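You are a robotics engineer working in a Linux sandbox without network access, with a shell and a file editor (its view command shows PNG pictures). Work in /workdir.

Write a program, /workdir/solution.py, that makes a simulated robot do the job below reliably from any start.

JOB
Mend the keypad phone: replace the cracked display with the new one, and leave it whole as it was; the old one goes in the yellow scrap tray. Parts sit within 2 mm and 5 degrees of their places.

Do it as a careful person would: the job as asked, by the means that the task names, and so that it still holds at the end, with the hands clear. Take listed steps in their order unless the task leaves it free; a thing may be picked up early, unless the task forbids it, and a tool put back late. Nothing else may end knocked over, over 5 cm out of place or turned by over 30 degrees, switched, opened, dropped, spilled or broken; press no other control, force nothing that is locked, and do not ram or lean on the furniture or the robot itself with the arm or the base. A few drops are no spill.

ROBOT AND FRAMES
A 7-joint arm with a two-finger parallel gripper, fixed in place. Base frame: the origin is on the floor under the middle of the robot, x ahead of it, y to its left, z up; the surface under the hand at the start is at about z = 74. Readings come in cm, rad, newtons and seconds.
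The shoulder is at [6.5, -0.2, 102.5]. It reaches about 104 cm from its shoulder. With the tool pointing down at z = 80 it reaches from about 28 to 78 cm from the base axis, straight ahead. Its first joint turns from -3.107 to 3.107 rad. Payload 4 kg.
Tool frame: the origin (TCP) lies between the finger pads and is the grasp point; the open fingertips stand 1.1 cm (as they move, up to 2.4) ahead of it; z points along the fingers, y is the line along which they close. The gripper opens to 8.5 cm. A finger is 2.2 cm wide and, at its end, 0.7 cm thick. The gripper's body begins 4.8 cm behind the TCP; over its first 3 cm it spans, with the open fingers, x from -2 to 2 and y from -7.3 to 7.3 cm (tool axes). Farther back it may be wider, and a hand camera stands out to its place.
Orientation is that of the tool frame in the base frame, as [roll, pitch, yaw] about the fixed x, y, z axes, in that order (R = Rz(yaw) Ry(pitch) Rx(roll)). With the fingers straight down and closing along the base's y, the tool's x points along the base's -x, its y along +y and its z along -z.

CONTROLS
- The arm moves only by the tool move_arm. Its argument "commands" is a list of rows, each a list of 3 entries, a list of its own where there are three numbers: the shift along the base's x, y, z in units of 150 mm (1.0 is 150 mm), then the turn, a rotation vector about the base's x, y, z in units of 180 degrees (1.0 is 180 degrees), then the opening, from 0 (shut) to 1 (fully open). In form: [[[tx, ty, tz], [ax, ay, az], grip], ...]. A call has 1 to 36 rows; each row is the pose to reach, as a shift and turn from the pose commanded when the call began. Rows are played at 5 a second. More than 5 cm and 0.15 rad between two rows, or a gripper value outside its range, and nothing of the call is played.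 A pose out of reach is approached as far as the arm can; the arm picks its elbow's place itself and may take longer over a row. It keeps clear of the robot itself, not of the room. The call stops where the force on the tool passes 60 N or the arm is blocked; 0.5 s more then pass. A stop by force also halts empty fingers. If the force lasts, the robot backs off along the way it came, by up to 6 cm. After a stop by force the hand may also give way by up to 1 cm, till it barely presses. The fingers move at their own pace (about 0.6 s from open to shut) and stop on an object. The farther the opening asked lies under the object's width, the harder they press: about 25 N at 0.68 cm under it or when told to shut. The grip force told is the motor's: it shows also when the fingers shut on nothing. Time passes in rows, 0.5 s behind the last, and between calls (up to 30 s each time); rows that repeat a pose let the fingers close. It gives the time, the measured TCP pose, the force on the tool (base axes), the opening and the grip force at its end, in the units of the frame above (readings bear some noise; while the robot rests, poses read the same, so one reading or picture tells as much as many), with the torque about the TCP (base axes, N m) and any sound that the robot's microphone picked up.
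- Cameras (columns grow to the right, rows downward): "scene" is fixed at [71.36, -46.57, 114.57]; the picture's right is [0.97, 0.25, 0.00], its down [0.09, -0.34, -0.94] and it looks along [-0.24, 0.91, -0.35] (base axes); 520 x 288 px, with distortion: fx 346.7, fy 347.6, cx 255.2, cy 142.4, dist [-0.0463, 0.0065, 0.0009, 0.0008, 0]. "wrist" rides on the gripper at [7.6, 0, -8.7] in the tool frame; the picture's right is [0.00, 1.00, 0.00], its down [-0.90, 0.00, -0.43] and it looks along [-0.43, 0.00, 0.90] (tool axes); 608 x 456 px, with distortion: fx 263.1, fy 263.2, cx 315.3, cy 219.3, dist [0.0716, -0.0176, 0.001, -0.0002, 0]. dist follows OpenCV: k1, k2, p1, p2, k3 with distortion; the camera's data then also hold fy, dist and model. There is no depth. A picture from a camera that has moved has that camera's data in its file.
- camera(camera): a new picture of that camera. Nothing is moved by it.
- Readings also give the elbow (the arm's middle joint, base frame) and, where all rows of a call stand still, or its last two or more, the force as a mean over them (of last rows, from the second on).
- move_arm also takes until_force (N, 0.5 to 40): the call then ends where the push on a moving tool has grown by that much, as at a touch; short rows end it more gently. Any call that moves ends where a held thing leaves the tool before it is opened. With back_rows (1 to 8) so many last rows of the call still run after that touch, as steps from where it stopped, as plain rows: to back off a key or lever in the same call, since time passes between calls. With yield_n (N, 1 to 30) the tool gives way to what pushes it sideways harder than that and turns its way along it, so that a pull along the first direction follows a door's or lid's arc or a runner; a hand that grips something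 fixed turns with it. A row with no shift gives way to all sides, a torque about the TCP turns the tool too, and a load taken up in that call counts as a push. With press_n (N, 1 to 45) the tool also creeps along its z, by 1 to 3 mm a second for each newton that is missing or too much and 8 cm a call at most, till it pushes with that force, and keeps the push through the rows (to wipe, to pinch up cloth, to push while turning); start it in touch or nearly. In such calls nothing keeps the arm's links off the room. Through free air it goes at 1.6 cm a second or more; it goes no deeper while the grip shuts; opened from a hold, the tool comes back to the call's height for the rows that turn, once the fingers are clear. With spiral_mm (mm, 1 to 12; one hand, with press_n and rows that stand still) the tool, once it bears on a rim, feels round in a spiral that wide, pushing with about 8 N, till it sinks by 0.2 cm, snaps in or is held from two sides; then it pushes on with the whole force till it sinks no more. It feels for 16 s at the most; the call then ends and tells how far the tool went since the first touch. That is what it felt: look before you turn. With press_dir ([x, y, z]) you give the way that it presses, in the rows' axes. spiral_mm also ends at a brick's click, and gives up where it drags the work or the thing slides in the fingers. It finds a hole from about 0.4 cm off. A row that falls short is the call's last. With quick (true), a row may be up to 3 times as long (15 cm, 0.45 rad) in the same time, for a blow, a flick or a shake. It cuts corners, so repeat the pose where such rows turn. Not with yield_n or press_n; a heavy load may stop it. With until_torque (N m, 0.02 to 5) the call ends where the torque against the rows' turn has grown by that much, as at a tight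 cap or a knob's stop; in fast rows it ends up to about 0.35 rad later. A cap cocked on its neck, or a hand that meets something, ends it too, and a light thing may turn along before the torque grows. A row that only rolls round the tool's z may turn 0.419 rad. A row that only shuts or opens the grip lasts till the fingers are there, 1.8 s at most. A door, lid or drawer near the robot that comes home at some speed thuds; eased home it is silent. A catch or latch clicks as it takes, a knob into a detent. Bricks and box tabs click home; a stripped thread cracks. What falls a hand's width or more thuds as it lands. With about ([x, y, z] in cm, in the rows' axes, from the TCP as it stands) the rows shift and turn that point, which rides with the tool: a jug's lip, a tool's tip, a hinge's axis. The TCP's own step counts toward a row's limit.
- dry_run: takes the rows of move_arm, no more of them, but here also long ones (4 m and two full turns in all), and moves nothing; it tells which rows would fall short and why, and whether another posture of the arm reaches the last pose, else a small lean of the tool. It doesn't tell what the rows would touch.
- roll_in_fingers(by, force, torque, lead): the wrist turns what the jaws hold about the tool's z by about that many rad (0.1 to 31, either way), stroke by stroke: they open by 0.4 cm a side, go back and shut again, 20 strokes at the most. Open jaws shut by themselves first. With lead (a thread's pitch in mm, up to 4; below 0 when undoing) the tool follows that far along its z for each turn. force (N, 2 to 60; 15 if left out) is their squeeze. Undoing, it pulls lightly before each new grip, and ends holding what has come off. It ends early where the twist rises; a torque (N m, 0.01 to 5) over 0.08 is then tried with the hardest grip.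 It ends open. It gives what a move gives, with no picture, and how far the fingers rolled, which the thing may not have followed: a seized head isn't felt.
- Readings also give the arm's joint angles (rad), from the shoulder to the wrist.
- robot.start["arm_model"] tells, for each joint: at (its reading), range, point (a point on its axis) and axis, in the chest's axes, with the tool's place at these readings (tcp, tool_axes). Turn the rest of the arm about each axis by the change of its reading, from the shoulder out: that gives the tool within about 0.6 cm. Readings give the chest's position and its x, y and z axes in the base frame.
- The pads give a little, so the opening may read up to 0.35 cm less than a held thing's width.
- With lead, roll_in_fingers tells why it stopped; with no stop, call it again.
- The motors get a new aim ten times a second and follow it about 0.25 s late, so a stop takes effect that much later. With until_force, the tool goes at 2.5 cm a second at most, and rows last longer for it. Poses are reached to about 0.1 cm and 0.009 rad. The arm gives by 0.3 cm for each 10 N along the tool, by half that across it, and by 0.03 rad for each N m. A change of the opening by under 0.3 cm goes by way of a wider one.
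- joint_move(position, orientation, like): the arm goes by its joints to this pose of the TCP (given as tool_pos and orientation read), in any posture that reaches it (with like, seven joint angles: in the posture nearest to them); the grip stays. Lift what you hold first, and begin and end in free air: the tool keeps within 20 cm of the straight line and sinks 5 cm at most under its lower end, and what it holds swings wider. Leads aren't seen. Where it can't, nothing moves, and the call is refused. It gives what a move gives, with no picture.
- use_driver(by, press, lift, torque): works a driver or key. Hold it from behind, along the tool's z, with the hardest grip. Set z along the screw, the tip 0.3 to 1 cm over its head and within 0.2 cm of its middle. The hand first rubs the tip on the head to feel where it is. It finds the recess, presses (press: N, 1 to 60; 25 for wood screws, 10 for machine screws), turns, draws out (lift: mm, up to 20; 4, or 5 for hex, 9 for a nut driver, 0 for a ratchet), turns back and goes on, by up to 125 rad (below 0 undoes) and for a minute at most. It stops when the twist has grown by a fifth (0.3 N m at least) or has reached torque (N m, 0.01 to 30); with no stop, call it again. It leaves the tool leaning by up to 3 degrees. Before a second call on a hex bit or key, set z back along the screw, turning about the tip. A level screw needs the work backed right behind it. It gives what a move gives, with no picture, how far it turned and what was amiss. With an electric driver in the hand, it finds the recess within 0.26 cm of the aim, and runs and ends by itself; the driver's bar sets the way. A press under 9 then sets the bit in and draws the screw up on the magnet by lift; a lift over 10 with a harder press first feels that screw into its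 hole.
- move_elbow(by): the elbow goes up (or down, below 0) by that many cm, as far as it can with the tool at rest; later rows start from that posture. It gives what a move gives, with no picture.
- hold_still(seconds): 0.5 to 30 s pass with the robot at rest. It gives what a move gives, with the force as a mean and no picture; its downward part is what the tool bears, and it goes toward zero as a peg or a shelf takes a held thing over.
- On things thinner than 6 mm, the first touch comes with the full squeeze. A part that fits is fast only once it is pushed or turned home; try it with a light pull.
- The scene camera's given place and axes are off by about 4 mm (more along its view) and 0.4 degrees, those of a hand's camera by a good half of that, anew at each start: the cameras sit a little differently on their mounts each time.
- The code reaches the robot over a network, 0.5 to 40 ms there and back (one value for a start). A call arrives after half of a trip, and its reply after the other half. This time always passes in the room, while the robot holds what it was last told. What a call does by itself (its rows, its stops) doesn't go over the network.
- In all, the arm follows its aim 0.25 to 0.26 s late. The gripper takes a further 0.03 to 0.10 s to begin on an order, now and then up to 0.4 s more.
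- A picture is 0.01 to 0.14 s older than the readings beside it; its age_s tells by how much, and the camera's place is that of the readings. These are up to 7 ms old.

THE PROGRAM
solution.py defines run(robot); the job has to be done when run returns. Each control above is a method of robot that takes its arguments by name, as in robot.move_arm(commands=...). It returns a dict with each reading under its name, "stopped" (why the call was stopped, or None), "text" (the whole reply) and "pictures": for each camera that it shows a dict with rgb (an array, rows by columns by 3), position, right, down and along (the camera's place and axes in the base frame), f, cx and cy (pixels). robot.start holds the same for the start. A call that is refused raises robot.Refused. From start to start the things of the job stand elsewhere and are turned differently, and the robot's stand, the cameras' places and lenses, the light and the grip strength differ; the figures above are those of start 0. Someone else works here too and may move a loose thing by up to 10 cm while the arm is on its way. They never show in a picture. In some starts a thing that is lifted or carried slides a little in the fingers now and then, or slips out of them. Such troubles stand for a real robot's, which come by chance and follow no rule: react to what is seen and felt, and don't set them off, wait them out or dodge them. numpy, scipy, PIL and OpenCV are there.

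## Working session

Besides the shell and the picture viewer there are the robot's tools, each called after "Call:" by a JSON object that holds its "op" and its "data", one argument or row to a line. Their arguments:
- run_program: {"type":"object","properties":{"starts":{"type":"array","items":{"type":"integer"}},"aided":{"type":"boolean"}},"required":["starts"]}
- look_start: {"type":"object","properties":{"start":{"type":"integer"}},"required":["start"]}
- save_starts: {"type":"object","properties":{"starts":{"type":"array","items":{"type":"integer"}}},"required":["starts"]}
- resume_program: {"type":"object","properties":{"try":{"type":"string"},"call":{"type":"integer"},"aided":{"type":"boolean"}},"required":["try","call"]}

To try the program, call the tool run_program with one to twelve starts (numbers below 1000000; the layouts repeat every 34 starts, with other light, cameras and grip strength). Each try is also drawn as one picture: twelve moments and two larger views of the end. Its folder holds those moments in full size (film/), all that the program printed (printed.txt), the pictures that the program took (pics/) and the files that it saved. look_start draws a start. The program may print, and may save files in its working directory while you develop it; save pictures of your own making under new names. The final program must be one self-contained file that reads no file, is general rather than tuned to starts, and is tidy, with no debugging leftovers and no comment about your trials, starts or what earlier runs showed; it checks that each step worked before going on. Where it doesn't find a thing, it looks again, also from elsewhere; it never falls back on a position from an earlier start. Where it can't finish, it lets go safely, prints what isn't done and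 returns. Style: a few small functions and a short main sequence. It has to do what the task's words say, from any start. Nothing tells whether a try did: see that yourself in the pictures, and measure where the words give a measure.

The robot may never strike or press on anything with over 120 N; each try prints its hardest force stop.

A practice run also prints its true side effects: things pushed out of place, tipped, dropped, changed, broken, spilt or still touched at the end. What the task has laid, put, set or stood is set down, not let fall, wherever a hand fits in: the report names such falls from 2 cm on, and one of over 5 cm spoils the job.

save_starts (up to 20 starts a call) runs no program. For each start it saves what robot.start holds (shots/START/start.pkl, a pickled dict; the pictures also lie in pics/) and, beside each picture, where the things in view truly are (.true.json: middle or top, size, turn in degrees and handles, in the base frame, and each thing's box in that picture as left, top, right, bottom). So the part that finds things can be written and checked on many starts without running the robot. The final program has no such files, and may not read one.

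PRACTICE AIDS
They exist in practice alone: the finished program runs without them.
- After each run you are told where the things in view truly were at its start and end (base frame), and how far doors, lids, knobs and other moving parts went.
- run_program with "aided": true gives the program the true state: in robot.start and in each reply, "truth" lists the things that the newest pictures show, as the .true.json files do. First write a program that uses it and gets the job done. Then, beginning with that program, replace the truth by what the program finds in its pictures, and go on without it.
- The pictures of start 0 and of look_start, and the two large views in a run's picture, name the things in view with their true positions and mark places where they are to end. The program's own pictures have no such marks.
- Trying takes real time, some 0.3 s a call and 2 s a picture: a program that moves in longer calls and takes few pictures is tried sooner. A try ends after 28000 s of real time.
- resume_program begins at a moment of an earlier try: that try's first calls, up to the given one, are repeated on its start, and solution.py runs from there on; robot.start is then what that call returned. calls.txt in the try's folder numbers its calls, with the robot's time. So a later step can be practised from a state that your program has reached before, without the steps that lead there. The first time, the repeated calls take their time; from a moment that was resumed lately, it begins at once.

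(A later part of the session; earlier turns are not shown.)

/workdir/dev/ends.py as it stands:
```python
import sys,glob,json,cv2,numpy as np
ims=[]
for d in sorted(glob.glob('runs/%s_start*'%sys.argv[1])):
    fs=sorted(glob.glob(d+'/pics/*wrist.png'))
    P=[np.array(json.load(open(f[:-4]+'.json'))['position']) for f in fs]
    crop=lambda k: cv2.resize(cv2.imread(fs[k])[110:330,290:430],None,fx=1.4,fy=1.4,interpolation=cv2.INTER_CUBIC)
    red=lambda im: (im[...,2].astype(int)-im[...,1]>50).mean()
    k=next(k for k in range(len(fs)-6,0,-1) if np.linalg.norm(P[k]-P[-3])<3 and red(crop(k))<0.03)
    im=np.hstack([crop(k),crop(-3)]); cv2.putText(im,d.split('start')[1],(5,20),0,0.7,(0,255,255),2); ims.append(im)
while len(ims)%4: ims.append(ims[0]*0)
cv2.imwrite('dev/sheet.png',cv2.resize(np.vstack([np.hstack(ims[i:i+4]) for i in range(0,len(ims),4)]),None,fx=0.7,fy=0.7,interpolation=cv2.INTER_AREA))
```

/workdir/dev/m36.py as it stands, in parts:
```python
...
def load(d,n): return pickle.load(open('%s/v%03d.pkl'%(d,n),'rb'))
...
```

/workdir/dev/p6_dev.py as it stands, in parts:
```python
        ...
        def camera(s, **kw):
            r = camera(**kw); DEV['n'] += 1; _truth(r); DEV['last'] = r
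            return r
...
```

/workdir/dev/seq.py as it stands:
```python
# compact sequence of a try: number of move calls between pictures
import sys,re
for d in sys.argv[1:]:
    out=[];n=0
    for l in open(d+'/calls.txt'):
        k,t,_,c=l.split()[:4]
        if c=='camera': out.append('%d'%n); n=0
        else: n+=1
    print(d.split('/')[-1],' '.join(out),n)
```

Call:
{"op": "run_program", "data": {
  "starts": [190,191,192,193,194,195,196,197,198,199,200,201]
}}

```text
start 190: the program ran to its end; ended at 401 s after 327 calls; force stops 0; side effects: none; picture: runs/037_start190/film.png
truly, at the start (base frame, cm): new display middle [17.7, 53.9, 75.5], turned -17.0 degrees; phone keypad middle [31.3, 44.0, 78.1], turned -45.0 degrees; red front shell middle [33.2, 46.0, 77.9], turned -45.0 degrees; cracked display middle [34.9, 47.7, 78.0], turned -45.0 degrees; scrap top [60.8, 18.4, 74.4], turned -45.0 degrees; clamped keypad phone middle [33.2, 45.9, 76.0], turned -45.0 degrees; display rest middle [17.7, 53.9, 74.6], turned -17.0 degrees; purple test plug middle [8.4, 59.9, 74.5], turned 45.0 degrees; blue test plug middle [5.4, 57.9, 74.6], turned 45.0 degrees; repair leaflet middle [56.1, 55.7, 87.3], turned -54.0 degrees; test speaker middle [9.9, 72.8, 78.5], turned -45.0 degrees
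truly, at the end (base frame, cm): new display middle [34.9, 47.7, 78.0], turned -45.0 degrees; phone keypad middle [31.3, 44.0, 78.1], turned -45.0 degrees; display retainer middle [34.9, 47.7, 77.9], turned -45.0 degrees; red front shell middle [33.2, 46.0, 77.9], turned -45.0 degrees; cracked display middle [60.8, 18.6, 74.6], turned -45.0 degrees; scrap top [60.8, 18.4, 74.4], turned -45.0 degrees; clamped keypad phone middle [33.2, 45.9, 76.0], turned -45.0 degrees; display rest middle [17.7, 53.9, 74.6], turned -17.0 degrees; repair leaflet middle [56.1, 55.7, 87.3], turned -54.0 degrees; purple test plug middle [8.4, 59.9, 74.5], turned 45.0 degrees; blue test plug middle [5.4, 57.9, 74.6], turned 45.0 degrees; yellow test plug middle [3.3, 55.1, 74.6], turned 45.0 degrees; test speaker middle [9.9, 72.8, 78.5], turned -45.0 degrees; stock carton of wick middle [45.2, 82.8, 78.2], turned -47.0 degrees; yellow scrap tray middle [60.8, 18.4, 75.2], turned -45.0 degrees; stock carton of fuses middle [40.5, 87.5, 77.3], turned -41.0 degrees
The phone is mended.

start 191: the program ran to its end; ended at 434 s after 349 calls; force stops 0; side effects: none; picture: runs/037_start191/film.png
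truly, at the start (base frame, cm): new display middle [19.8, 65.2, 75.5], turned -34.0 degrees; phone keypad middle [34.8, 61.7, 78.1], turned -45.0 degrees; red front shell middle [36.8, 63.6, 77.9], turned -45.0 degrees; cracked display middle [38.5, 65.3, 78.0], turned -45.0 degrees; scrap top [64.3, 36.1, 74.4], turned -45.0 degrees; display rest middle [19.8, 65.2, 74.6], turned -34.0 degrees; yellow test plug middle [6.8, 72.8, 74.6], turned 45.0 degrees; blue test plug middle [9.0, 75.6, 74.6], turned 45.0 degrees; clamped keypad phone middle [36.7, 63.6, 76.0], turned -45.0 degrees; purple test plug middle [11.9, 77.6, 74.5], turned 45.0 degrees
truly, at the end (base frame, cm): new display middle [38.4, 65.3, 78.0], turned -45.0 degrees; phone keypad middle [34.8, 61.7, 78.1], turned -45.0 degrees; display retainer middle [38.4, 65.3, 77.9], turned -45.0 degrees; red front shell middle [36.8, 63.6, 77.9], turned -45.0 degrees; cracked display middle [64.4, 35.9, 74.6], turned -44.0 degrees; scrap top [64.4, 36.1, 74.4], turned -45.0 degrees; clamped keypad phone middle [36.7, 63.6, 76.0], turned -45.0 degrees; display rest middle [19.8, 65.2, 74.6], turned -34.0 degrees; repair leaflet middle [63.0, 67.4, 87.3], turned -49.0 degrees; purple test plug middle [11.9, 77.6, 74.5], turned 45.0 degrees; blue test plug middle [9.0, 75.6, 74.6], turned 45.0 degrees; yellow test plug middle [6.8, 72.8, 74.6], turned 45.0 degrees; test speaker middle [13.4, 90.5, 78.5], turned -45.0 degrees; stock carton of wick middle [48.7, 100.5, 78.2], turned -47.0 degrees; yellow scrap tray middle [64.4, 36.1, 75.2], turned -45.0 degrees; stock carton of fuses middle [44.0, 105.2, 77.3], turned -41.0 degrees
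The phone is mended.

start 192: the program ran to its end; ended at 426 s after 355 calls; force stops 0; side effects: none; picture: runs/037_start192/film.png
truly, at the start (base frame, cm): new display middle [28.9, 74.9, 75.5], turned -10.0 degrees; phone keypad middle [34.8, 54.6, 78.1], turned -45.0 degrees; red front shell middle [36.8, 56.6, 77.9], turned -45.0 degrees; cracked display middle [38.5, 58.3, 78.0], turned -45.0 degrees; scrap top [64.3, 29.0, 74.4], turned -45.0 degrees; yellow scrap tray middle [64.3, 29.0, 75.2], turned -45.0 degrees
truly, at the end (base frame, cm): new display middle [38.5, 58.3, 78.0], turned -45.0 degrees; phone keypad middle [34.8, 54.6, 78.1], turned -45.0 degrees; red front shell middle [36.8, 56.6, 77.9], turned -45.0 degrees; cracked display middle [64.5, 29.4, 74.6], turned -45.0 degrees; scrap top [64.4, 29.0, 74.4], turned -45.0 degrees; clamped keypad phone middle [36.7, 56.5, 76.0], turned -45.0 degrees; display rest middle [28.9, 74.9, 74.6], turned -10.0 degrees; repair leaflet middle [67.8, 60.5, 87.3], turned -48.0 degrees; purple test plug middle [11.9, 70.5, 74.5], turned 45.0 degrees; blue test plug middle [9.0, 68.5, 74.6], turned 45.0 degrees; yellow test plug middle [6.8, 65.7, 74.6], turned 45.0 degrees; test speaker middle [13.4, 83.4, 78.5], turned -45.0 degrees; stock carton of wick middle [48.7, 93.4, 78.2], turned -47.0 degrees; yellow scrap tray middle [64.4, 29.0, 75.2], turned -45.0 degrees; stock carton of fuses middle [44.0, 98.1, 77.3], turned -41.0 degrees
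The phone is mended.

start 193: the program ran to its end; ended at 434 s after 346 calls; force stops 0; side effects: none; picture: runs/037_start193/film.png
truly, at the start (base frame, cm): new display middle [36.5, 52.7, 75.5], turned -39.0 degrees; phone keypad middle [48.9, 47.5, 78.1], turned -45.0 degrees; red front shell middle [50.9, 49.5, 77.9], turned -45.0 degrees; cracked display middle [52.6, 51.2, 78.0], turned -45.0 degrees; scrap top [78.5, 21.9, 74.4], turned -45.0 degrees; display rest middle [36.5, 52.7, 74.6], turned -39.0 degrees; yellow test plug middle [21.0, 58.6, 74.6], turned 45.0 degrees; blue test plug middle [23.1, 61.5, 74.6], turned 45.0 degrees; purple test plug middle [26.1, 63.4, 74.5], turned 45.0 degrees; clamped keypad phone middle [50.8, 49.4, 76.0], turned -45.0 degrees
truly, at the end (base frame, cm): new display middle [52.6, 51.2, 78.0], turned -45.0 degrees; phone keypad middle [48.9, 47.5, 78.1], turned -45.0 degrees; display retainer middle [52.6, 51.2, 77.9], turned -45.0 degrees; red front shell middle [50.9, 49.5, 77.9], turned -45.0 degrees; cracked display middle [78.5, 21.9, 74.6], turned -45.0 degrees; scrap top [78.5, 21.9, 74.4], turned -45.0 degrees; clamped keypad phone middle [50.8, 49.4, 76.0], turned -45.0 degrees; display rest middle [36.5, 52.7, 74.6], turned -39.0 degrees; repair leaflet middle [74.8, 60.4, 87.3], turned -42.0 degrees; purple test plug middle [26.1, 63.4, 74.5], turned 45.0 degrees; blue test plug middle [23.1, 61.5, 74.6], turned 45.0 degrees; yellow test plug middle [21.0, 58.6, 74.6], turned 45.0 degrees; test speaker middle [27.6, 76.4, 78.5], turned -45.0 degrees; yellow scrap tray middle [78.5, 21.9, 75.2], turned -45.0 degrees
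The phone is mended.

start 194: the program ran to its end; ended at 558 s after 461 calls; force stops 0; side effects: none; picture: runs/037_start194/film.png
truly, at the start (base frame, cm): new display middle [21.6, 53.4, 75.5], turned -37.0 degrees; phone keypad middle [34.8, 47.5, 78.1], turned -45.0 degrees; red front shell middle [36.8, 49.5, 77.9], turned -45.0 degrees; cracked display middle [38.5, 51.2, 78.0], turned -45.0 degrees; scrap top [64.3, 21.9, 74.4], turned -45.0 degrees; display rest middle [21.6, 53.4, 74.6], turned -37.0 degrees; clamped keypad phone middle [36.7, 49.4, 76.0], turned -45.0 degrees; yellow test plug middle [6.8, 58.6, 74.6], turned 45.0 degrees; blue test plug middle [9.0, 61.4, 74.6], turned 45.0 degrees; purple test plug middle [11.9, 63.4, 74.5], turned 45.0 degrees; test speaker middle [13.4, 76.4, 78.5], turned -45.0 degrees
truly, at the end (base frame, cm): new display middle [36.0, 55.2, 78.0], turned -42.0 degrees; phone keypad middle [32.5, 51.3, 78.1], turned -43.0 degrees; display retainer middle [36.0, 55.1, 77.9], turned -43.0 degrees; red front shell middle [34.4, 53.4, 77.9], turned -42.0 degrees; cracked display middle [64.1, 22.0, 74.6], turned -45.0 degrees; scrap top [64.4, 21.9, 74.4], turned -45.0 degrees; clamped keypad phone middle [34.4, 53.3, 76.0], turned -42.0 degrees; display rest middle [20.9, 53.9, 74.6], turned -37.0 degrees; purple test plug middle [11.9, 63.4, 74.5], turned 45.0 degrees; blue test plug middle [9.0, 61.4, 74.6], turned 45.0 degrees; repair leaflet middle [65.6, 58.4, 87.3], turned -45.0 degrees; yellow test plug middle [6.8, 58.6, 74.6], turned 45.0 degrees; test speaker middle [13.4, 76.4, 78.5], turned -45.0 degrees; stock carton of fuses middle [44.0, 91.0, 77.3], turned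 -41.0 degrees; stock carton of swabs middle [39.4, 95.7, 79.2], turned -44.0 degrees
Mishap: the hand was stopped in row 5: the held thing left the tool
The phone is mended.

start 195: the program ran to its end; ended at 474 s after 389 calls; force stops 0; side effects: none; picture: runs/037_start195/film.png
truly, at the start (base frame, cm): new display middle [21.7, 65.8, 75.5], turned -76.0 degrees; phone keypad middle [27.7, 47.5, 78.1], turned -45.0 degrees; display retainer middle [31.4, 51.2, 77.9], turned -45.0 degrees; red front shell middle [29.7, 49.5, 77.9], turned -45.0 degrees; cracked display middle [31.4, 51.2, 78.0], turned -45.0 degrees; scrap top [57.3, 21.9, 74.4], turned -45.0 degrees; clamped keypad phone middle [29.6, 49.4, 76.0], turned -45.0 degrees; yellow scrap tray middle [57.3, 21.9, 75.2], turned -45.0 degrees; repair leaflet middle [58.8, 54.7, 87.3], turned -40.0 degrees
truly, at the end (base frame, cm): new display middle [31.4, 51.2, 78.0], turned -45.0 degrees; phone keypad middle [27.7, 47.5, 78.1], turned -45.0 degrees; display retainer middle [31.4, 51.2, 77.9], turned -45.0 degrees; red front shell middle [29.7, 49.5, 77.9], turned -45.0 degrees; cracked display middle [57.3, 22.1, 74.6], turned -45.0 degrees; scrap top [57.3, 21.9, 74.4], turned -45.0 degrees; clamped keypad phone middle [29.6, 49.4, 76.0], turned -45.0 degrees; display rest middle [21.7, 65.8, 74.6], turned -76.0 degrees; repair leaflet middle [58.8, 54.7, 87.3], turned -40.0 degrees; purple test plug middle [4.9, 63.4, 74.5], turned 45.0 degrees; blue test plug middle [1.9, 61.4, 74.6], turned 45.0 degrees; yellow test plug middle [-0.2, 58.6, 74.6], turned 45.0 degrees; test speaker middle [6.3, 76.4, 78.5], turned -45.0 degrees; yellow scrap tray middle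 [57.3, 21.9, 75.2], turned -45.0 degrees
Mishap: the hand was stopped in row 3: the held thing left the tool
The phone is mended.

start 196: the program ran to its end; ended at 510 s after 424 calls; force stops 0; side effects: none; picture: runs/037_start196/film.png
truly, at the start (base frame, cm): new display middle [32.9, 61.7, 75.5], turned -80.0 degrees; phone keypad middle [38.3, 44.0, 78.1], turned -45.0 degrees; red front shell middle [40.3, 46.0, 77.9], turned -45.0 degrees; cracked display middle [42.0, 47.7, 78.0], turned -45.0 degrees; scrap top [67.9, 18.4, 74.4], turned -45.0 degrees; clamped keypad phone middle [40.2, 45.9, 76.0], turned -45.0 degrees; display rest middle [32.9, 61.7, 74.6], turned -80.0 degrees; yellow test plug middle [10.4, 55.1, 74.6], turned 45.0 degrees; purple test plug middle [15.5, 59.9, 74.5], turned 45.0 degrees; blue test plug middle [12.5, 57.9, 74.6], turned 45.0 degrees
truly, at the end (base frame, cm): new display middle [42.0, 47.7, 78.0], turned -45.0 degrees; phone keypad middle [38.3, 44.0, 78.1], turned -45.0 degrees; display retainer middle [42.0, 47.7, 77.9], turned -45.0 degrees; red front shell middle [40.3, 46.0, 77.9], turned -45.0 degrees; cracked display middle [67.8, 18.5, 74.6], turned -45.0 degrees; scrap top [67.9, 18.4, 74.4], turned -45.0 degrees; clamped keypad phone middle [40.2, 45.9, 76.0], turned -45.0 degrees; display rest middle [32.9, 61.7, 74.6], turned -80.0 degrees; repair leaflet middle [67.5, 54.4, 87.3], turned -45.0 degrees; purple test plug middle [15.5, 59.9, 74.5], turned 45.0 degrees; blue test plug middle [12.5, 57.9, 74.6], turned 45.0 degrees; yellow test plug middle [10.4, 55.1, 74.6], turned 45.0 degrees; test speaker middle [17.0, 72.8, 78.5], turned -45.0 degrees; yellow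 scrap tray middle [67.9, 18.4, 75.2], turned -45.0 degrees
Mishap: the retainer has moved
The phone is mended.

start 197: the program ran to its end; ended at 512 s after 369 calls; force stops 0; side effects: none; picture: runs/037_start197/film.png
truly, at the start (base frame, cm): new display middle [31.9, 64.6, 75.5], turned -46.0 degrees; phone keypad middle [38.3, 51.1, 78.1], turned -45.0 degrees; red front shell middle [40.3, 53.0, 77.9], turned -45.0 degrees; cracked display middle [42.0, 54.7, 78.0], turned -45.0 degrees; scrap top [67.9, 25.5, 74.4], turned -45.0 degrees; yellow scrap tray middle [67.9, 25.5, 75.2], turned -45.0 degrees
truly, at the end (base frame, cm): new display middle [42.0, 54.7, 78.0], turned -45.0 degrees; phone keypad middle [38.3, 51.1, 78.1], turned -45.0 degrees; red front shell middle [40.3, 53.0, 77.9], turned -45.0 degrees; cracked display middle [67.6, 25.7, 74.6], turned -45.0 degrees; scrap top [67.9, 25.5, 74.4], turned -45.0 degrees; clamped keypad phone middle [40.2, 53.0, 76.0], turned -45.0 degrees; display rest middle [31.9, 64.6, 74.6], turned -46.0 degrees; repair leaflet middle [63.2, 59.5, 87.3], turned -43.0 degrees; purple test plug middle [15.5, 67.0, 74.5], turned 45.0 degrees; blue test plug middle [12.5, 65.0, 74.6], turned 45.0 degrees; yellow test plug middle [10.4, 62.2, 74.6], turned 45.0 degrees; test speaker middle [17.0, 79.9, 78.5], turned -45.0 degrees; stock carton of wick middle [52.2, 89.9, 78.2], turned -47.0 degrees; yellow scrap tray middle [67.9, 25.5, 75.2], turned -45.0 degrees; stock carton of fuses middle [47.6, 94.5, 77.3], turned -41.0 degrees
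Mishap: the hand was stopped in row 2: the held thing left the tool
The phone is mended.

start 198: the program ran to its end; ended at 406 s after 342 calls; force stops 0; side effects: none; picture: runs/037_start198/film.png
truly, at the start (base frame, cm): new display middle [34.9, 54.8, 75.5], turned -41.0 degrees; phone keypad middle [45.4, 44.0, 78.1], turned -45.0 degrees; display retainer middle [49.1, 47.7, 77.9], turned -45.0 degrees; red front shell middle [47.4, 46.0, 77.9], turned -45.0 degrees; cracked display middle [49.1, 47.7, 78.0], turned -45.0 degrees; scrap top [74.9, 18.4, 74.4], turned -45.0 degrees; clamped keypad phone middle [47.3, 45.9, 76.0], turned -45.0 degrees; display rest middle [34.9, 54.8, 74.6], turned -41.0 degrees; repair leaflet middle [74.4, 51.7, 87.3], turned -39.0 degrees; yellow scrap tray middle [74.9, 18.4, 75.2], turned -45.0 degrees; purple test plug middle [22.5, 59.9, 74.5], turned 45.0 degrees
truly, at the end (base frame, cm): new display middle [49.1, 47.6, 78.0], turned -45.0 degrees; phone keypad middle [45.4, 44.0, 78.1], turned -45.0 degrees; display retainer middle [49.1, 47.7, 77.9], turned -44.0 degrees; red front shell middle [47.4, 46.0, 77.9], turned -45.0 degrees; cracked display middle [74.9, 18.4, 74.6], turned -45.0 degrees; scrap top [75.0, 18.4, 74.4], turned -45.0 degrees; clamped keypad phone middle [47.3, 45.9, 76.0], turned -45.0 degrees; display rest middle [34.9, 54.8, 74.6], turned -41.0 degrees; repair leaflet middle [74.4, 51.7, 87.3], turned -39.0 degrees; purple test plug middle [22.5, 59.9, 74.5], turned 45.0 degrees; blue test plug middle [19.6, 57.9, 74.6], turned 45.0 degrees; yellow test plug middle [17.5, 55.1, 74.6], turned 45.0 degrees; test speaker middle [24.0, 72.8, 78.5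], turned -45.0 degrees; stock carton of wick middle [59.3, 82.8, 78.2], turned -47.0 degrees; yellow scrap tray middle [75.0, 18.4, 75.2], turned -45.0 degrees; stock carton of fuses middle [54.6, 87.5, 77.3], turned -41.0 degrees
The phone is mended.

start 199: the program ran to its end; ended at 417 s after 352 calls; force stops 0; side effects: none; picture: runs/037_start199/film.png
truly, at the start (base frame, cm): new display middle [18.1, 57.4, 75.5], turned -23.0 degrees; phone keypad middle [27.7, 47.5, 78.1], turned -45.0 degrees; red front shell middle [29.7, 49.5, 77.9], turned -45.0 degrees; cracked display middle [31.4, 51.2, 78.0], turned -45.0 degrees; scrap top [57.3, 21.9, 74.4], turned -45.0 degrees; clamped keypad phone middle [29.6, 49.4, 76.0], turned -45.0 degrees; display rest middle [18.1, 57.4, 74.6], turned -23.0 degrees; repair leaflet middle [53.7, 60.1, 87.3], turned -41.0 degrees; yellow scrap tray middle [57.3, 21.9, 75.2], turned -45.0 degrees
truly, at the end (base frame, cm): new display middle [31.4, 51.2, 78.0], turned -45.0 degrees; phone keypad middle [27.7, 47.5, 78.1], turned -45.0 degrees; red front shell middle [29.7, 49.5, 77.9], turned -45.0 degrees; cracked display middle [57.3, 21.8, 74.6], turned -45.0 degrees; scrap top [57.3, 21.9, 74.4], turned -45.0 degrees; clamped keypad phone middle [29.6, 49.4, 76.0], turned -45.0 degrees; display rest middle [18.1, 57.4, 74.6], turned -23.0 degrees; repair leaflet middle [53.7, 60.1, 87.3], turned -41.0 degrees; purple test plug middle [4.9, 63.4, 74.5], turned 45.0 degrees; blue test plug middle [1.9, 61.4, 74.6], turned 45.0 degrees; yellow test plug middle [-0.2, 58.6, 74.6], turned 45.0 degrees; test speaker middle [6.3, 76.4, 78.5], turned -45.0 degrees; stock carton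 of wick middle [41.6, 86.3, 78.2], turned -47.0 degrees; yellow scrap tray middle [57.3, 21.9, 75.2], turned -45.0 degrees; stock carton of fuses middle [37.0, 91.0, 77.3], turned -41.0 degrees
The phone is mended.

start 200: the program ran to its end; ended at 409 s after 345 calls; force stops 0; side effects: none; picture: runs/037_start200/film.png
truly, at the start (base frame, cm): new display middle [25.8, 55.8, 75.5], turned -36.0 degrees; phone keypad middle [34.8, 47.5, 78.1], turned -45.0 degrees; red front shell middle [36.8, 49.5, 77.9], turned -45.0 degrees; cracked display middle [38.5, 51.2, 78.0], turned -45.0 degrees; scrap top [64.3, 21.9, 74.4], turned -45.0 degrees; yellow test plug middle [6.8, 58.6, 74.6], turned 45.0 degrees; blue test plug middle [9.0, 61.4, 74.6], turned 45.0 degrees; purple test plug middle [11.9, 63.4, 74.5], turned 45.0 degrees; display rest middle [25.8, 55.8, 74.6], turned -36.0 degrees; test speaker middle [13.4, 76.4, 78.5], turned -45.0 degrees; clamped keypad phone middle [36.7, 49.4, 76.0], turned -45.0 degrees
truly, at the end (base frame, cm): new display middle [38.5, 51.2, 78.0], turned -45.0 degrees; phone keypad middle [34.8, 47.5, 78.1], turned -45.0 degrees; display retainer middle [38.5, 51.2, 77.9], turned -45.0 degrees; red front shell middle [36.8, 49.5, 77.9], turned -45.0 degrees; cracked display middle [64.4, 21.8, 74.6], turned -45.0 degrees; scrap top [64.4, 21.9, 74.4], turned -45.0 degrees; clamped keypad phone middle [36.7, 49.4, 76.0], turned -45.0 degrees; display rest middle [25.8, 55.8, 74.6], turned -36.0 degrees; repair leaflet middle [58.6, 59.3, 87.3], turned -46.0 degrees; purple test plug middle [11.9, 63.4, 74.5], turned 45.0 degrees; blue test plug middle [9.0, 61.4, 74.6], turned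 45.0 degrees; yellow test plug middle [6.8, 58.6, 74.6], turned 45.0 degrees; test speaker middle [13.4, 76.4, 78.5], turned -45.0 degrees; yellow scrap tray middle [64.4, 21.9, 75.2], turned -45.0 degrees
The phone is mended.

start 201: the program ran to its end; ended at 494 s after 382 calls; force stops 0; side effects: none; picture: runs/037_start201/film.png
truly, at the start (base frame, cm): new display middle [39.4, 76.0, 75.5], turned -56.0 degrees; phone keypad middle [41.9, 54.6, 78.1], turned -45.0 degrees; red front shell middle [43.8, 56.6, 77.9], turned -45.0 degrees; cracked display middle [45.5, 58.3, 78.0], turned -45.0 degrees; scrap top [71.4, 29.0, 74.4], turned -45.0 degrees; yellow test plug middle [13.9, 65.7, 74.6], turned 45.0 degrees; blue test plug middle [16.1, 68.5, 74.6], turned 45.0 degrees; purple test plug middle [19.0, 70.5, 74.5], turned 45.0 degrees
truly, at the end (base frame, cm): new display middle [45.5, 58.2, 78.0], turned -45.0 degrees; phone keypad middle [41.9, 54.5, 78.1], turned -45.0 degrees; red front shell middle [43.8, 56.6, 77.9], turned -45.0 degrees; cracked display middle [71.4, 29.1, 74.6], turned -45.0 degrees; clamped keypad phone middle [43.8, 56.5, 76.0], turned -45.0 degrees; repair leaflet middle [68.3, 60.6, 87.3], turned -44.0 degrees; display rest middle [39.4, 76.0, 74.6], turned -56.0 degrees; purple test plug middle [19.0, 70.5, 74.5], turned 45.0 degrees; blue test plug middle [16.1, 68.5, 74.6], turned 45.0 degrees; yellow test plug middle [13.9, 65.7, 74.6], turned 45.0 degrees; test speaker middle [20.5, 83.4, 78.5], turned -45.0 degrees; stock carton of wick middle [55.8, 93.4, 78.2], turned -47.0 degrees; yellow scrap tray middle [71.4, 29.0, 75.2], turned -45.0 degrees; stock carton of fuses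 middle [51.1, 98.1, 77.3], turned -41.0 degrees
The phone is mended.
```

```bash
cd /workdir && python dev/ends.py 037 && python dev/seq.py runs/037_start* && cat dev/strip.py && ls runs/037_start194 runs/037_start194/pics | head -30 && head -5 runs/037_start194/calls.txt && cat runs/037_start194/printed.txt
```

```text
037_start190 0 0 3 2 2 2 2 2 2 5 11 2 2 3 2 2 4 14 2 2 2 4 14 2 2 2 2 2 6 7 7 2 2 2 2 2 4 6 13 2 2 2 4 6 18 2 5 19 2 2 2 5 7 22 2 5 17
037_start191 0 0 3 2 2 2 2 2 2 4 13 2 2 3 2 2 6 14 2 2 2 4 14 2 2 2 2 2 4 8 7 2 2 2 2 2 4 9 14 2 2 2 5 7 23 2 4 22 2 2 2 7 6 27 2 4 19
037_start192 0 0 3 2 2 2 2 2 2 5 11 2 2 2 2 2 8 17 2 2 2 5 13 2 2 2 2 2 5 8 7 2 2 2 2 3 7 8 13 2 2 2 4 7 23 2 4 22 2 2 2 5 8 27 2 5 19
037_start193 0 0 3 2 2 2 2 2 2 3 11 2 2 2 2 2 5 13 2 2 2 5 13 2 2 2 2 2 4 9 6 2 2 2 2 2 5 7 16 2 2 2 4 7 23 2 4 21 2 2 2 5 7 27 2 9 19
037_start194 0 0 3 2 2 2 2 2 2 3 13 2 2 2 2 2 8 13 2 2 2 4 16 2 2 2 2 2 4 8 7 2 2 2 2 3 6 10 2 2 2 2 2 5 17 2 2 2 8 11 15 2 2 2 6 6 22 2 3 19 2 2 2 6 7 9 2 2 2 2 2 6 6 28 2 6 19
037_start195 0 0 3 2 2 2 2 2 2 9 12 2 2 2 2 2 5 13 2 2 2 4 17 2 2 2 2 2 10 6 7 2 2 2 2 2 4 6 19 2 2 2 6 8 27 2 6 19 2 2 2 5 8 24 2 5 21 2 4 16
037_start196 0 0 3 2 2 2 2 2 2 3 11 3 2 2 2 2 8 13 2 2 2 6 16 2 2 2 2 2 6 7 7 2 2 2 2 2 9 10 22 2 2 2 6 5 2 2 2 2 2 4 14 2 2 2 4 8 25 2 6 20 2 2 2 4 7 30 2 3 18
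037_start197 0 0 3 2 2 2 2 2 2 8 11 2 2 2 6 15 2 2 2 4 13 2 2 2 2 2 5 8 6 2 2 2 2 3 5 12 2 2 2 4 7 15 2 2 2 4 7 24 2 4 20 2 2 2 6 6 30 2 3 17
037_start198 0 0 3 2 2 2 2 2 2 3 11 2 2 2 5 15 2 2 2 5 13 2 2 2 2 2 6 8 7 2 2 2 2 2 5 7 14 2 2 2 4 6 24 2 4 20 2 2 2 6 7 28 2 8 19
037_start199 0 0 3 2 2 2 2 2 2 3 11 2 2 3 2 2 5 12 2 2 2 4 14 2 3 2 2 2 10 7 6 2 2 2 2 2 11 7 15 2 2 2 5 7 25 2 3 19 2 2 2 5 12 25 2 4 17
037_start200 0 0 3 2 2 2 2 2 2 3 11 2 3 2 2 2 4 12 2 2 2 6 15 3 2 2 2 2 4 10 7 2 2 2 2 3 6 6 19 2 2 2 4 8 19 2 5 19 2 2 2 6 6 28 2 4 17
037_start201 0 0 3 2 2 2 2 2 2 6 12 2 2 2 2 2 5 17 3 2 2 9 14 2 2 2 2 2 4 9 7 2 2 2 2 2 9 11 20 2 2 2 5 7 26 2 3 24 2 2 2 5 8 33 2 4 20
import glob,cv2,numpy as np,sys
rows=[]
for a in sys.argv[1:]:
    d,k=a.split(':'); k=int(k)
    fs=sorted(glob.glob('runs/%s/pics/*wrist.png'%d)); ims=[]
    for f in fs[k:k+6]:
        im=cv2.resize(cv2.imread(f),None,fx=0.4,fy=0.4,interpolation=cv2.INTER_AREA); cv2.putText(im,d.split('start')[1]+' '+f.split('/')[-1][:3],(5,20),0,0.6,(0,255,255),2); ims.append(im)
    rows.append(np.hstack(ims))
cv2.imwrite('dev/z1.png',np.vstack(rows))
runs/037_start194:
calls.txt
film
film.png
pics
printed.txt
solution.py

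runs/037_start194/pics:
000_scene.json
000_scene.png
000_wrist.json
000_wrist.png
001_scene.json
001_scene.png
002_scene.json
002_scene.png
007_wrist.json
007_wrist.png
011_wrist.json
011_wrist.png
014_wrist.json
014_wrist.png
018_wrist.json
018_wrist.png
021_wrist.json
021_wrist.png
025_wrist.json
025_wrist.png
028_wrist.json
1 0.0 s camera
2 0.1 s camera
3 6.2 s joint_move
4 7.9 s move_arm
5 8.8 s move_arm
Mishap: the hand was stopped in row 5: the held thing left the tool
The phone is mended.
```

View /workdir/dev/sheet.png

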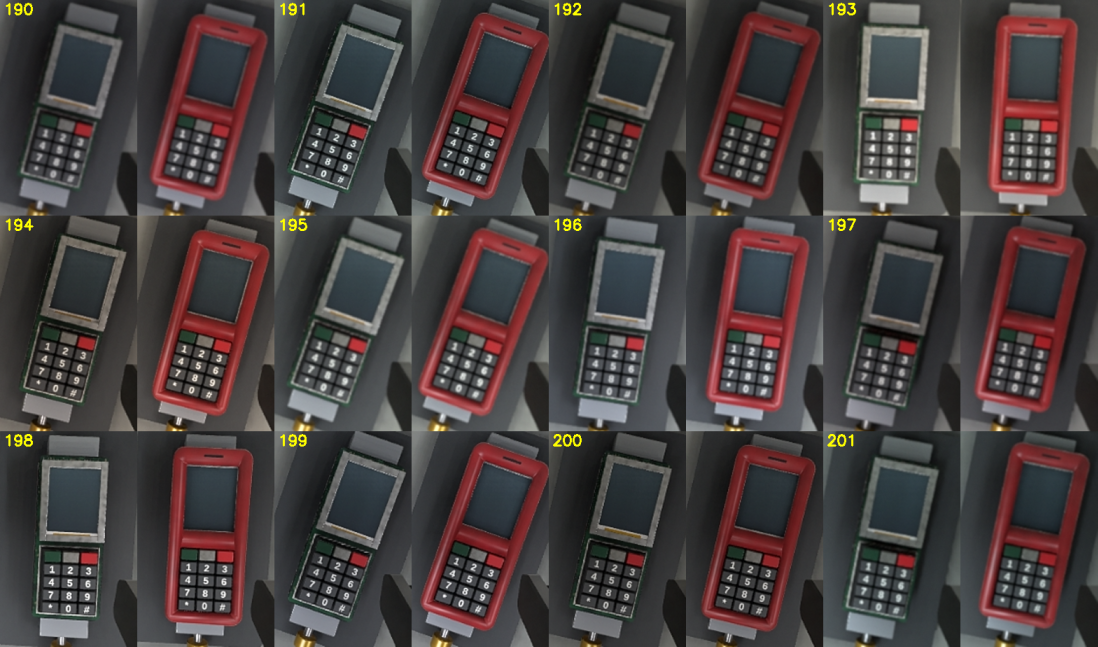

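View /workdir/runs/037_start194/film.png

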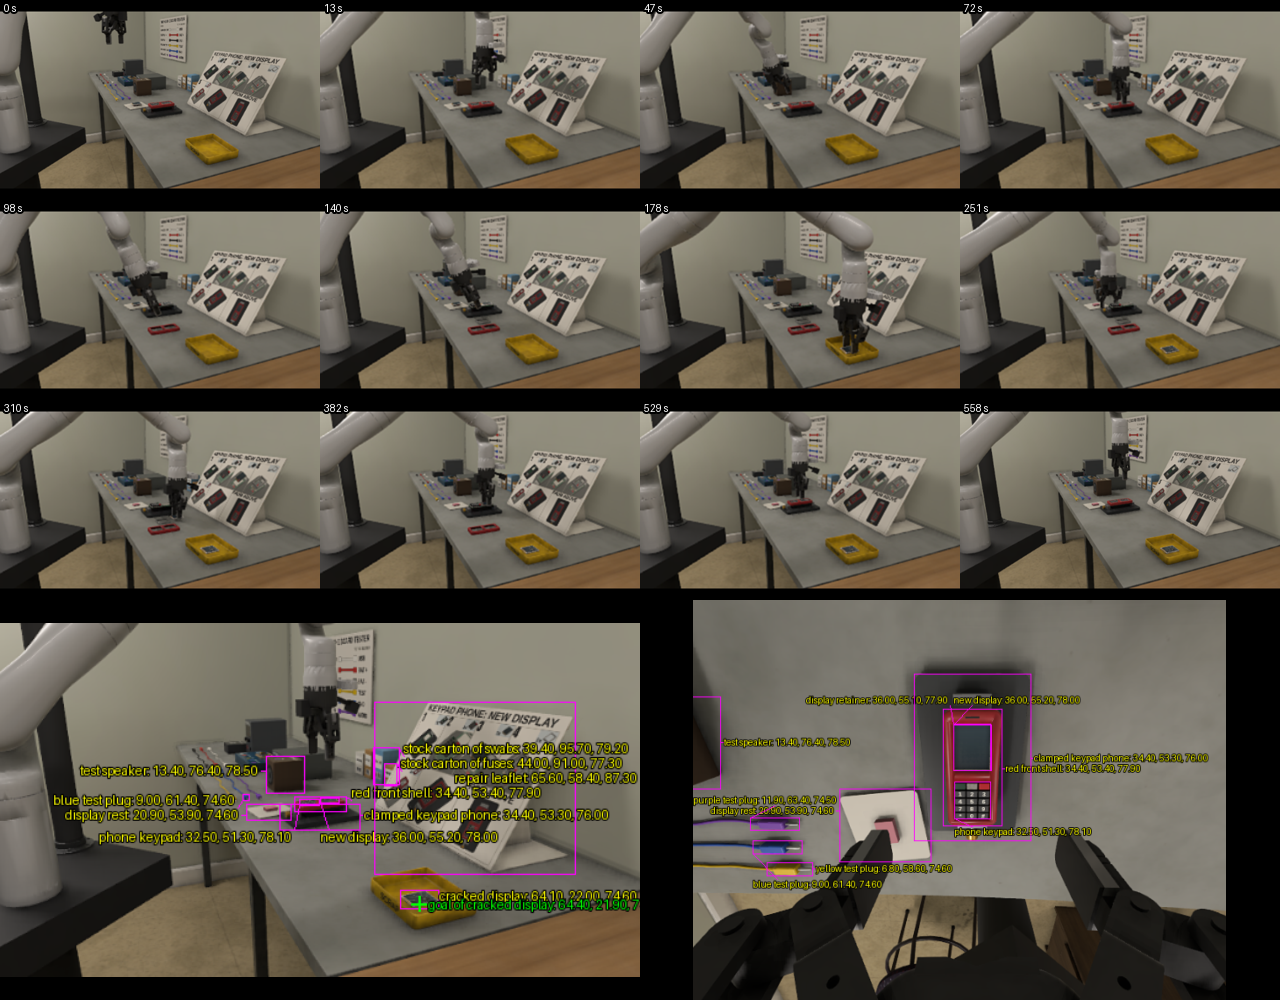

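```bash
cd /workdir && python - <<'E'
import glob,cv2,numpy as np,json
fs=sorted(glob.glob('runs/037_start194/pics/*wrist.png'))
sel=fs[29:73]
ims=[]
for f in sel:
    im=cv2.resize(cv2.imread(f),None,fx=0.3,fy=0.3,interpolation=cv2.INTER_AREA); p=json.load(open(f[:-4]+'.json'))['position']
    cv2.putText(im,f.split('/')[-1][:3]+' %.0f %.0f %.0f'%tuple(p),(3,14),0,0.45,(0,255,255),1); ims.append(im)
while len(ims)%8: ims.append(ims[0]*0)
cv2.imwrite('dev/z1.png',np.vstack([np.hstack(ims[i:i+8]) for i in range(0,len(ims),8)]))
E
```

```text
(no output)
```

View /workdir/dev/z1.png

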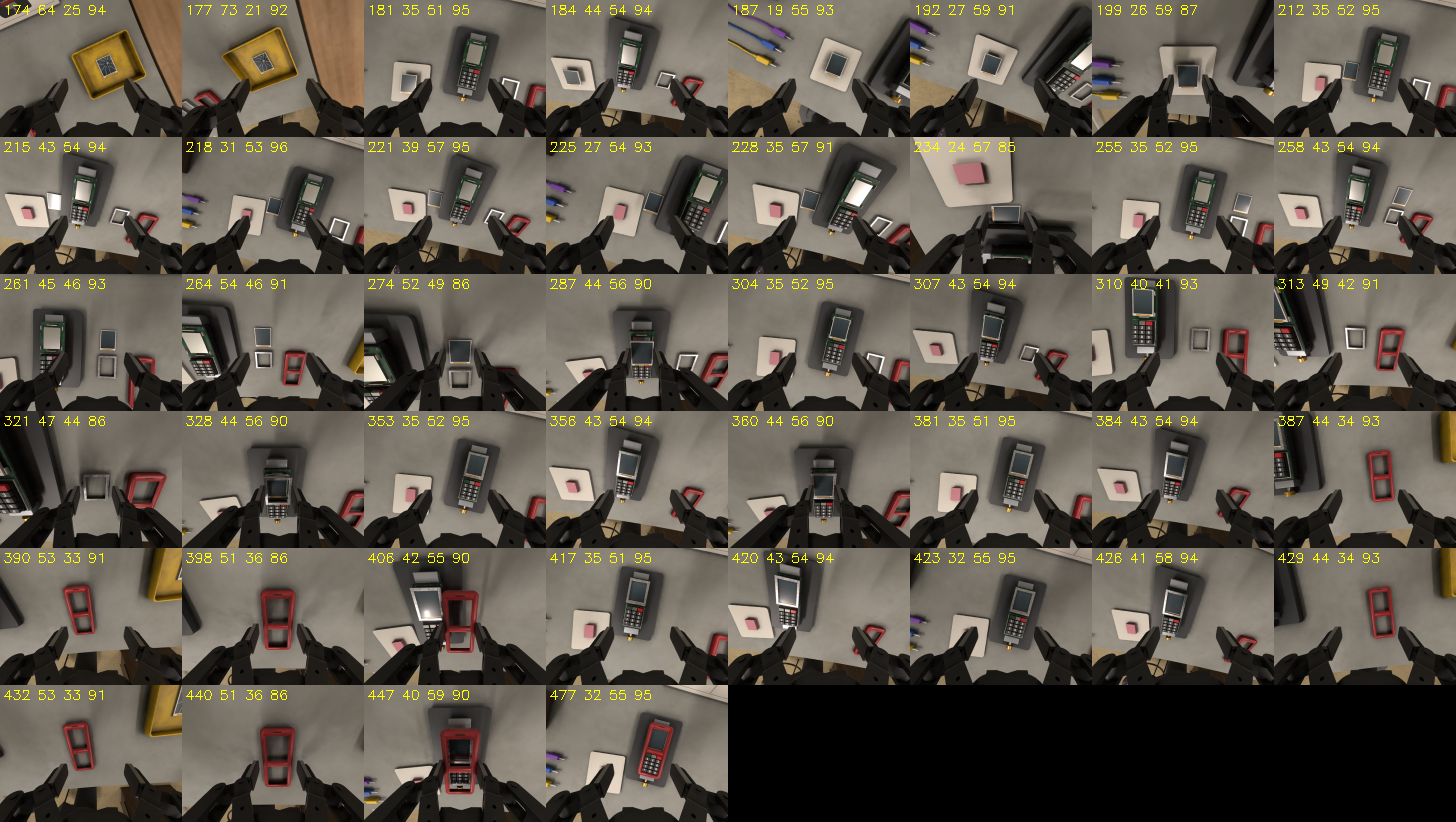

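```bash
cd /workdir && sed -n 396,410p runs/037_start194/calls.txt && cat runs/037_start194/pics/398_wrist.json | head -c 700; echo; cat runs/037_start194/pics/406_wrist.json | head -c 700; cat > solution.py <<'E'
import numpy as np
def show(r):
    print(r["text"][:900])
def run(robot):
    show(robot.start)
    for cam in ("scene", "wrist"):
        r = robot.camera(camera=cam)
        for t in r.get("truth") or []:
            if t["name"] in ("clamped keypad phone", "red front shell", "display rest"):
                print(cam, t)
E
```

```text
396 479.9 s camera
397 483.0 s move_arm
398 485.1 s move_arm
399 486.9 s move_arm
400 488.0 s move_arm
401 489.9 s move_arm
402 490.8 s move_arm
403 490.8 s camera
404 493.0 s move_arm
405 494.3 s move_arm
406 495.6 s move_arm
407 496.9 s move_arm
408 498.1 s move_arm
409 499.2 s move_arm
410 500.3 s move_arm
{"position": [50.75, 36.41, 86.41], "right": [0.7045, -0.7097, 0.0014], "down": [-0.6423, -0.6367, 0.4268], "along": [-0.302, -0.3015, -0.9044], "f": 263.1, "cx": 315.3, "cy": 219.3, "fy": 263.2, "dist": [0.0716, -0.0176, 0.001, -0.0002, 0], "model": "radial", "age_s": 0.082}
{"position": [42.37, 54.65, 89.77], "right": [0.7083, -0.7059, 0.0025], "down": [-0.6378, -0.6383, 0.4311], "along": [-0.3027, -0.3069, -0.9024], "f": 263.1, "cx": 315.3, "cy": 219.3, "fy": 263.2, "dist": [0.0716, -0.0176, 0.001, -0.0002, 0], "model": "radial", "age_s": 0.093}
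```

```bash
cd /workdir && grep camera runs/037_start194/calls.txt | awk '{print $1}' > /tmp/a; ls runs/037_start194/pics/*.png | sed 's/.*\///' | tail -n +3 > /tmp/b; paste /tmp/a /tmp/b | tail -20; sed -n 362,380p runs/037_start194/calls.txt
```

```text
313	353_wrist.png
316	356_wrist.png
320	360_wrist.png
340	381_wrist.png
343	384_wrist.png
346	387_wrist.png
349	390_wrist.png
356	398_wrist.png
364	406_wrist.png
374	417_wrist.png
377	420_wrist.png
380	423_wrist.png
383	426_wrist.png
386	429_wrist.png
389	432_wrist.png
396	440_wrist.png
403	447_wrist.png
432	477_wrist.png
435	480_wrist.png
442	488_wrist.png
362 441.6 s move_arm
363 442.5 s move_arm
364 442.5 s camera
365 443.3 s move_arm
366 445.0 s move_arm
367 446.5 s move_arm
368 451.8 s move_arm
369 453.3 s move_arm
370 454.4 s move_arm
371 455.4 s move_arm
372 457.1 s move_arm
373 458.0 s move_arm
374 458.0 s camera
375 459.3 s move_arm
376 460.2 s move_arm
377 460.2 s camera
378 462.9 s move_arm
379 463.8 s move_arm
380 463.8 s camera
```

```bash
cd /workdir && sed -n 355,365p runs/037_start194/calls.txt
```

```text
355 430.6 s move_arm
356 430.6 s camera
357 433.7 s move_arm
358 435.0 s move_arm
359 436.9 s move_arm
360 438.7 s move_arm
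361 439.9 s move_arm
362 441.6 s move_arm
363 442.5 s move_arm
364 442.5 s camera
365 443.3 s move_arm
```

Call:
{"op": "resume_program", "data": {
  "try": "037_start194",
  "call": 361,
  "aided": true
}}

```text
start 194: the program ran to its end; ended at 440 s after 2 calls; force stops 0; side effects: kp cover is still touched; picture: runs/038_start194/film.png
truly, at the start (base frame, cm): new display middle [21.6, 53.4, 75.5], turned -37.0 degrees; phone keypad middle [34.8, 47.5, 78.1], turned -45.0 degrees; red front shell middle [36.8, 49.5, 77.9], turned -45.0 degrees; cracked display middle [38.5, 51.2, 78.0], turned -45.0 degrees; scrap top [64.3, 21.9, 74.4], turned -45.0 degrees; display rest middle [21.6, 53.4, 74.6], turned -37.0 degrees; clamped keypad phone middle [36.7, 49.4, 76.0], turned -45.0 degrees; yellow test plug middle [6.8, 58.6, 74.6], turned 45.0 degrees; blue test plug middle [9.0, 61.4, 74.6], turned 45.0 degrees; purple test plug middle [11.9, 63.4, 74.5], turned 45.0 degrees; test speaker middle [13.4, 76.4, 78.5], turned -45.0 degrees
truly, at the end (base frame, cm): phone keypad middle [34.8, 47.5, 78.1], turned -45.0 degrees; red front shell middle [45.4, 31.2, 78.7], turned -45.0 degrees; cracked display middle [64.1, 22.0, 74.6], turned -45.0 degrees; scrap top [64.4, 21.9, 74.4], turned -45.0 degrees; clamped keypad phone middle [36.7, 49.4, 76.0], turned -45.0 degrees; yellow scrap tray middle [64.4, 21.9, 75.2], turned -45.0 degrees; repair leaflet middle [65.6, 58.4, 87.3], turned -45.0 degrees; display rest middle [21.6, 53.4, 74.6], turned -37.0 degrees
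time_s: 439.9
tool_pos: [45.36, 31.26, 81.12]
orientation: [3.138, 0.005, 0.78]
contact_force: [0.3, 0.9, -0.2]
ft_torque: [-0.06, -0.05, 0.01]
finger_gap: 4.9
gripper_force: 17.5
joint angles: [0.522, 0.744, -0.243, 1.613, 0.229, 0.819, -0.079]
elbow: [30.86, 13.52, 133.58]
joints allow a turn about the tool's z of: [4.014, -3.84]
chest position: [0.01, -0.01, 102.49]
chest axes: [[1.0, 0.0, 0.0], [0.0, 1.0, 0.0], [0.0, 0.0, 1.0]]
scene {'name': 'red front shell', 'centre': [45.4, 31.2, 78.8], 'size': [5.0, 11.4, 1.1], 'yaw': -45.0, 'tilt': 0, 'foot_top_z': [78.1, 79.4]}
scene {'name': 'clamped keypad phone', 'centre': [36.7, 49.4, 76.0], 'size': [10.4, 17.0, 4.0], 'yaw': -45.0, 'tilt': 0, 'foot_top_z': [74.0, 78.0]}
scene {'name': 'display rest', 'centre': [21.6, 53.4, 74.6], 'size': [9.0, 10.0, 1.3], 'yaw': -37.0, 'tilt': 0, 'foot_top_z': [74.0, 75.3]}
wrist {'name': 'red front shell', 'centre': [45.4, 31.2, 78.7], 'size': [5.0, 11.4, 1.1], 'yaw': -45.0, 'tilt': 0, 'foot_top_z': [78.1, 79.4]}
wrist {'name': 'clamped keypad phone', 'centre': [36.7, 49.4, 76.0], 'size': [10.4, 17.0, 4.0], 'yaw': -45.0, 'tilt': 0, 'foot_top_z': [74.0, 78.0]}
wrist {'name': 'display rest', 'centre': [21.6, 53.4, 74.6], 'size': [9.0, 10.0, 1.3], 'yaw': -37.0, 'tilt': 0, 'foot_top_z': [74.0, 75.3]}
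```

Call:
{"op": "resume_program", "data": {
  "try": "037_start194",
  "call": 360,
  "aided": true
}}

```text
start 194: the program ran to its end; ended at 439 s after 2 calls; force stops 0; side effects: kp cover is still touched; picture: runs/039_start194/film.png
truly, at the start (base frame, cm): new display middle [21.6, 53.4, 75.5], turned -37.0 degrees; phone keypad middle [34.8, 47.5, 78.1], turned -45.0 degrees; red front shell middle [36.8, 49.5, 77.9], turned -45.0 degrees; cracked display middle [38.5, 51.2, 78.0], turned -45.0 degrees; scrap top [64.3, 21.9, 74.4], turned -45.0 degrees; display rest middle [21.6, 53.4, 74.6], turned -37.0 degrees; clamped keypad phone middle [36.7, 49.4, 76.0], turned -45.0 degrees; yellow test plug middle [6.8, 58.6, 74.6], turned 45.0 degrees; blue test plug middle [9.0, 61.4, 74.6], turned 45.0 degrees; purple test plug middle [11.9, 63.4, 74.5], turned 45.0 degrees; test speaker middle [13.4, 76.4, 78.5], turned -45.0 degrees
truly, at the end (base frame, cm): phone keypad middle [34.8, 47.5, 78.1], turned -45.0 degrees; red front shell middle [45.4, 31.2, 75.8], turned -45.0 degrees; cracked display middle [64.1, 22.0, 74.6], turned -45.0 degrees; scrap top [64.4, 21.9, 74.4], turned -45.0 degrees; clamped keypad phone middle [36.7, 49.4, 76.0], turned -45.0 degrees; yellow scrap tray middle [64.4, 21.9, 75.2], turned -45.0 degrees; display rest middle [21.6, 53.4, 74.6], turned -37.0 degrees; repair leaflet middle [65.6, 58.4, 87.3], turned -45.0 degrees
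time_s: 438.7
tool_pos: [45.38, 31.2, 77.41]
orientation: [-3.138, 0.003, 0.782]
contact_force: [0.5, 0.6, -0.2]
ft_torque: [-0.03, -0.03, 0.01]
finger_gap: 5.02
gripper_force: 19.7
joint angles: [0.525, 0.806, -0.229, 1.635, 0.243, 0.733, -0.086]
elbow: [32.46, 14.62, 131.68]
joints allow a turn about the tool's z of: [4.014, -3.84]
chest position: [0.01, -0.01, 102.49]
chest axes: [[1.0, 0.0, 0.0], [0.0, 1.0, 0.0], [0.0, 0.0, 1.0]]
scene {'name': 'red front shell', 'centre': [45.4, 31.2, 75.8], 'size': [5.0, 11.4, 1.1], 'yaw': -45.0, 'tilt': 0, 'foot_top_z': [75.2, 76.3]}
scene {'name': 'clamped keypad phone', 'centre': [36.7, 49.4, 76.0], 'size': [10.4, 17.0, 4.0], 'yaw': -45.0, 'tilt': 0, 'foot_top_z': [74.0, 78.0]}
scene {'name': 'display rest', 'centre': [21.6, 53.4, 74.6], 'size': [9.0, 10.0, 1.3], 'yaw': -37.0, 'tilt': 0, 'foot_top_z': [74.0, 75.3]}
wrist {'name': 'red front shell', 'centre': [45.4, 31.2, 75.8], 'size': [5.0, 11.4, 1.1], 'yaw': -45.0, 'tilt': 0, 'foot_top_z': [75.2, 76.3]}
wrist {'name': 'clamped keypad phone', 'centre': [36.7, 49.4, 76.0], 'size': [10.4, 17.0, 4.0], 'yaw': -45.0, 'tilt': 0, 'foot_top_z': [74.0, 78.0]}
wrist {'name': 'display rest', 'centre': [21.6, 53.4, 74.6], 'size': [9.0, 10.0, 1.3], 'yaw': -37.0, 'tilt': 0, 'foot_top_z': [74.0, 75.3]}
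```

Call:
{"op": "resume_program", "data": {
  "try": "037_start194",
  "call": 362,
  "aided": true
}}

```text
start 194: the program ran to its end; ended at 442 s after 2 calls; force stops 0; side effects: kp cover is still touched; picture: runs/040_start194/film.png
truly, at the start (base frame, cm): new display middle [21.6, 53.4, 75.5], turned -37.0 degrees; phone keypad middle [34.8, 47.5, 78.1], turned -45.0 degrees; red front shell middle [36.8, 49.5, 77.9], turned -45.0 degrees; cracked display middle [38.5, 51.2, 78.0], turned -45.0 degrees; scrap top [64.3, 21.9, 74.4], turned -45.0 degrees; display rest middle [21.6, 53.4, 74.6], turned -37.0 degrees; clamped keypad phone middle [36.7, 49.4, 76.0], turned -45.0 degrees; yellow test plug middle [6.8, 58.6, 74.6], turned 45.0 degrees; blue test plug middle [9.0, 61.4, 74.6], turned 45.0 degrees; purple test plug middle [11.9, 63.4, 74.5], turned 45.0 degrees; test speaker middle [13.4, 76.4, 78.5], turned -45.0 degrees
truly, at the end (base frame, cm): new display middle [38.5, 51.3, 78.0], turned -45.0 degrees; phone keypad middle [34.8, 47.5, 78.1], turned -45.0 degrees; display retainer middle [38.4, 51.2, 77.9], turned -45.0 degrees; red front shell middle [36.7, 49.5, 79.4], turned -45.0 degrees; cracked display middle [64.1, 22.0, 74.6], turned -45.0 degrees; scrap top [64.4, 21.9, 74.4], turned -45.0 degrees; clamped keypad phone middle [36.7, 49.4, 76.0], turned -45.0 degrees; display rest middle [21.6, 53.4, 74.6], turned -37.0 degrees; repair leaflet middle [65.6, 58.4, 87.3], turned -45.0 degrees; blue test plug middle [9.0, 61.4, 74.6], turned 45.0 degrees; yellow test plug middle [6.8, 58.6, 74.6], turned 45.0 degrees; test speaker middle [13.4, 76.4, 78.5], turned -45.0 degrees; yellow scrap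 tray middle [64.4, 21.9, 75.2], turned -45.0 degrees; stock carton of fuses middle [44.0, 91.0, 77.3], turned -41.0 degrees
time_s: 441.7
tool_pos: [36.78, 49.48, 81.03]
orientation: [-3.136, 0.003, 0.791]
contact_force: [0.4, 0.9, -0.3]
ft_torque: [-0.05, -0.04, 0.01]
finger_gap: 5.02
gripper_force: 19.7
joint angles: [0.895, 0.888, -0.222, 1.285, 0.199, 0.991, -0.356]
elbow: [26.76, 25.02, 129.08]
joints allow a turn about the tool's z of: [3.491, -3.84]
chest position: [0.01, -0.01, 102.49]
chest axes: [[1.0, 0.0001, 0.0], [-0.0001, 1.0, 0.0], [0.0, 0.0, 1.0]]
scene {'name': 'red front shell', 'centre': [36.8, 49.5, 79.4], 'size': [5.0, 11.4, 1.1], 'yaw': -45.0, 'tilt': 0, 'foot_top_z': [78.8, 80.0]}
scene {'name': 'clamped keypad phone', 'centre': [36.7, 49.4, 76.0], 'size': [10.4, 17.0, 4.0], 'yaw': -45.0, 'tilt': 0, 'foot_top_z': [74.0, 78.0]}
scene {'name': 'display rest', 'centre': [21.6, 53.4, 74.6], 'size': [9.0, 10.0, 1.3], 'yaw': -37.0, 'tilt': 0, 'foot_top_z': [74.0, 75.3]}
wrist {'name': 'red front shell', 'centre': [36.7, 49.5, 79.4], 'size': [5.0, 11.4, 1.1], 'yaw': -45.0, 'tilt': 0, 'foot_top_z': [78.8, 80.0]}
wrist {'name': 'clamped keypad phone', 'centre': [36.7, 49.4, 76.0], 'size': [10.4, 17.0, 4.0], 'yaw': -45.0, 'tilt': 0, 'foot_top_z': [74.0, 78.0]}
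wrist {'name': 'display rest', 'centre': [21.6, 53.4, 74.6], 'size': [9.0, 10.0, 1.3], 'yaw': -37.0, 'tilt': 0, 'foot_top_z': [74.0, 75.3]}
```

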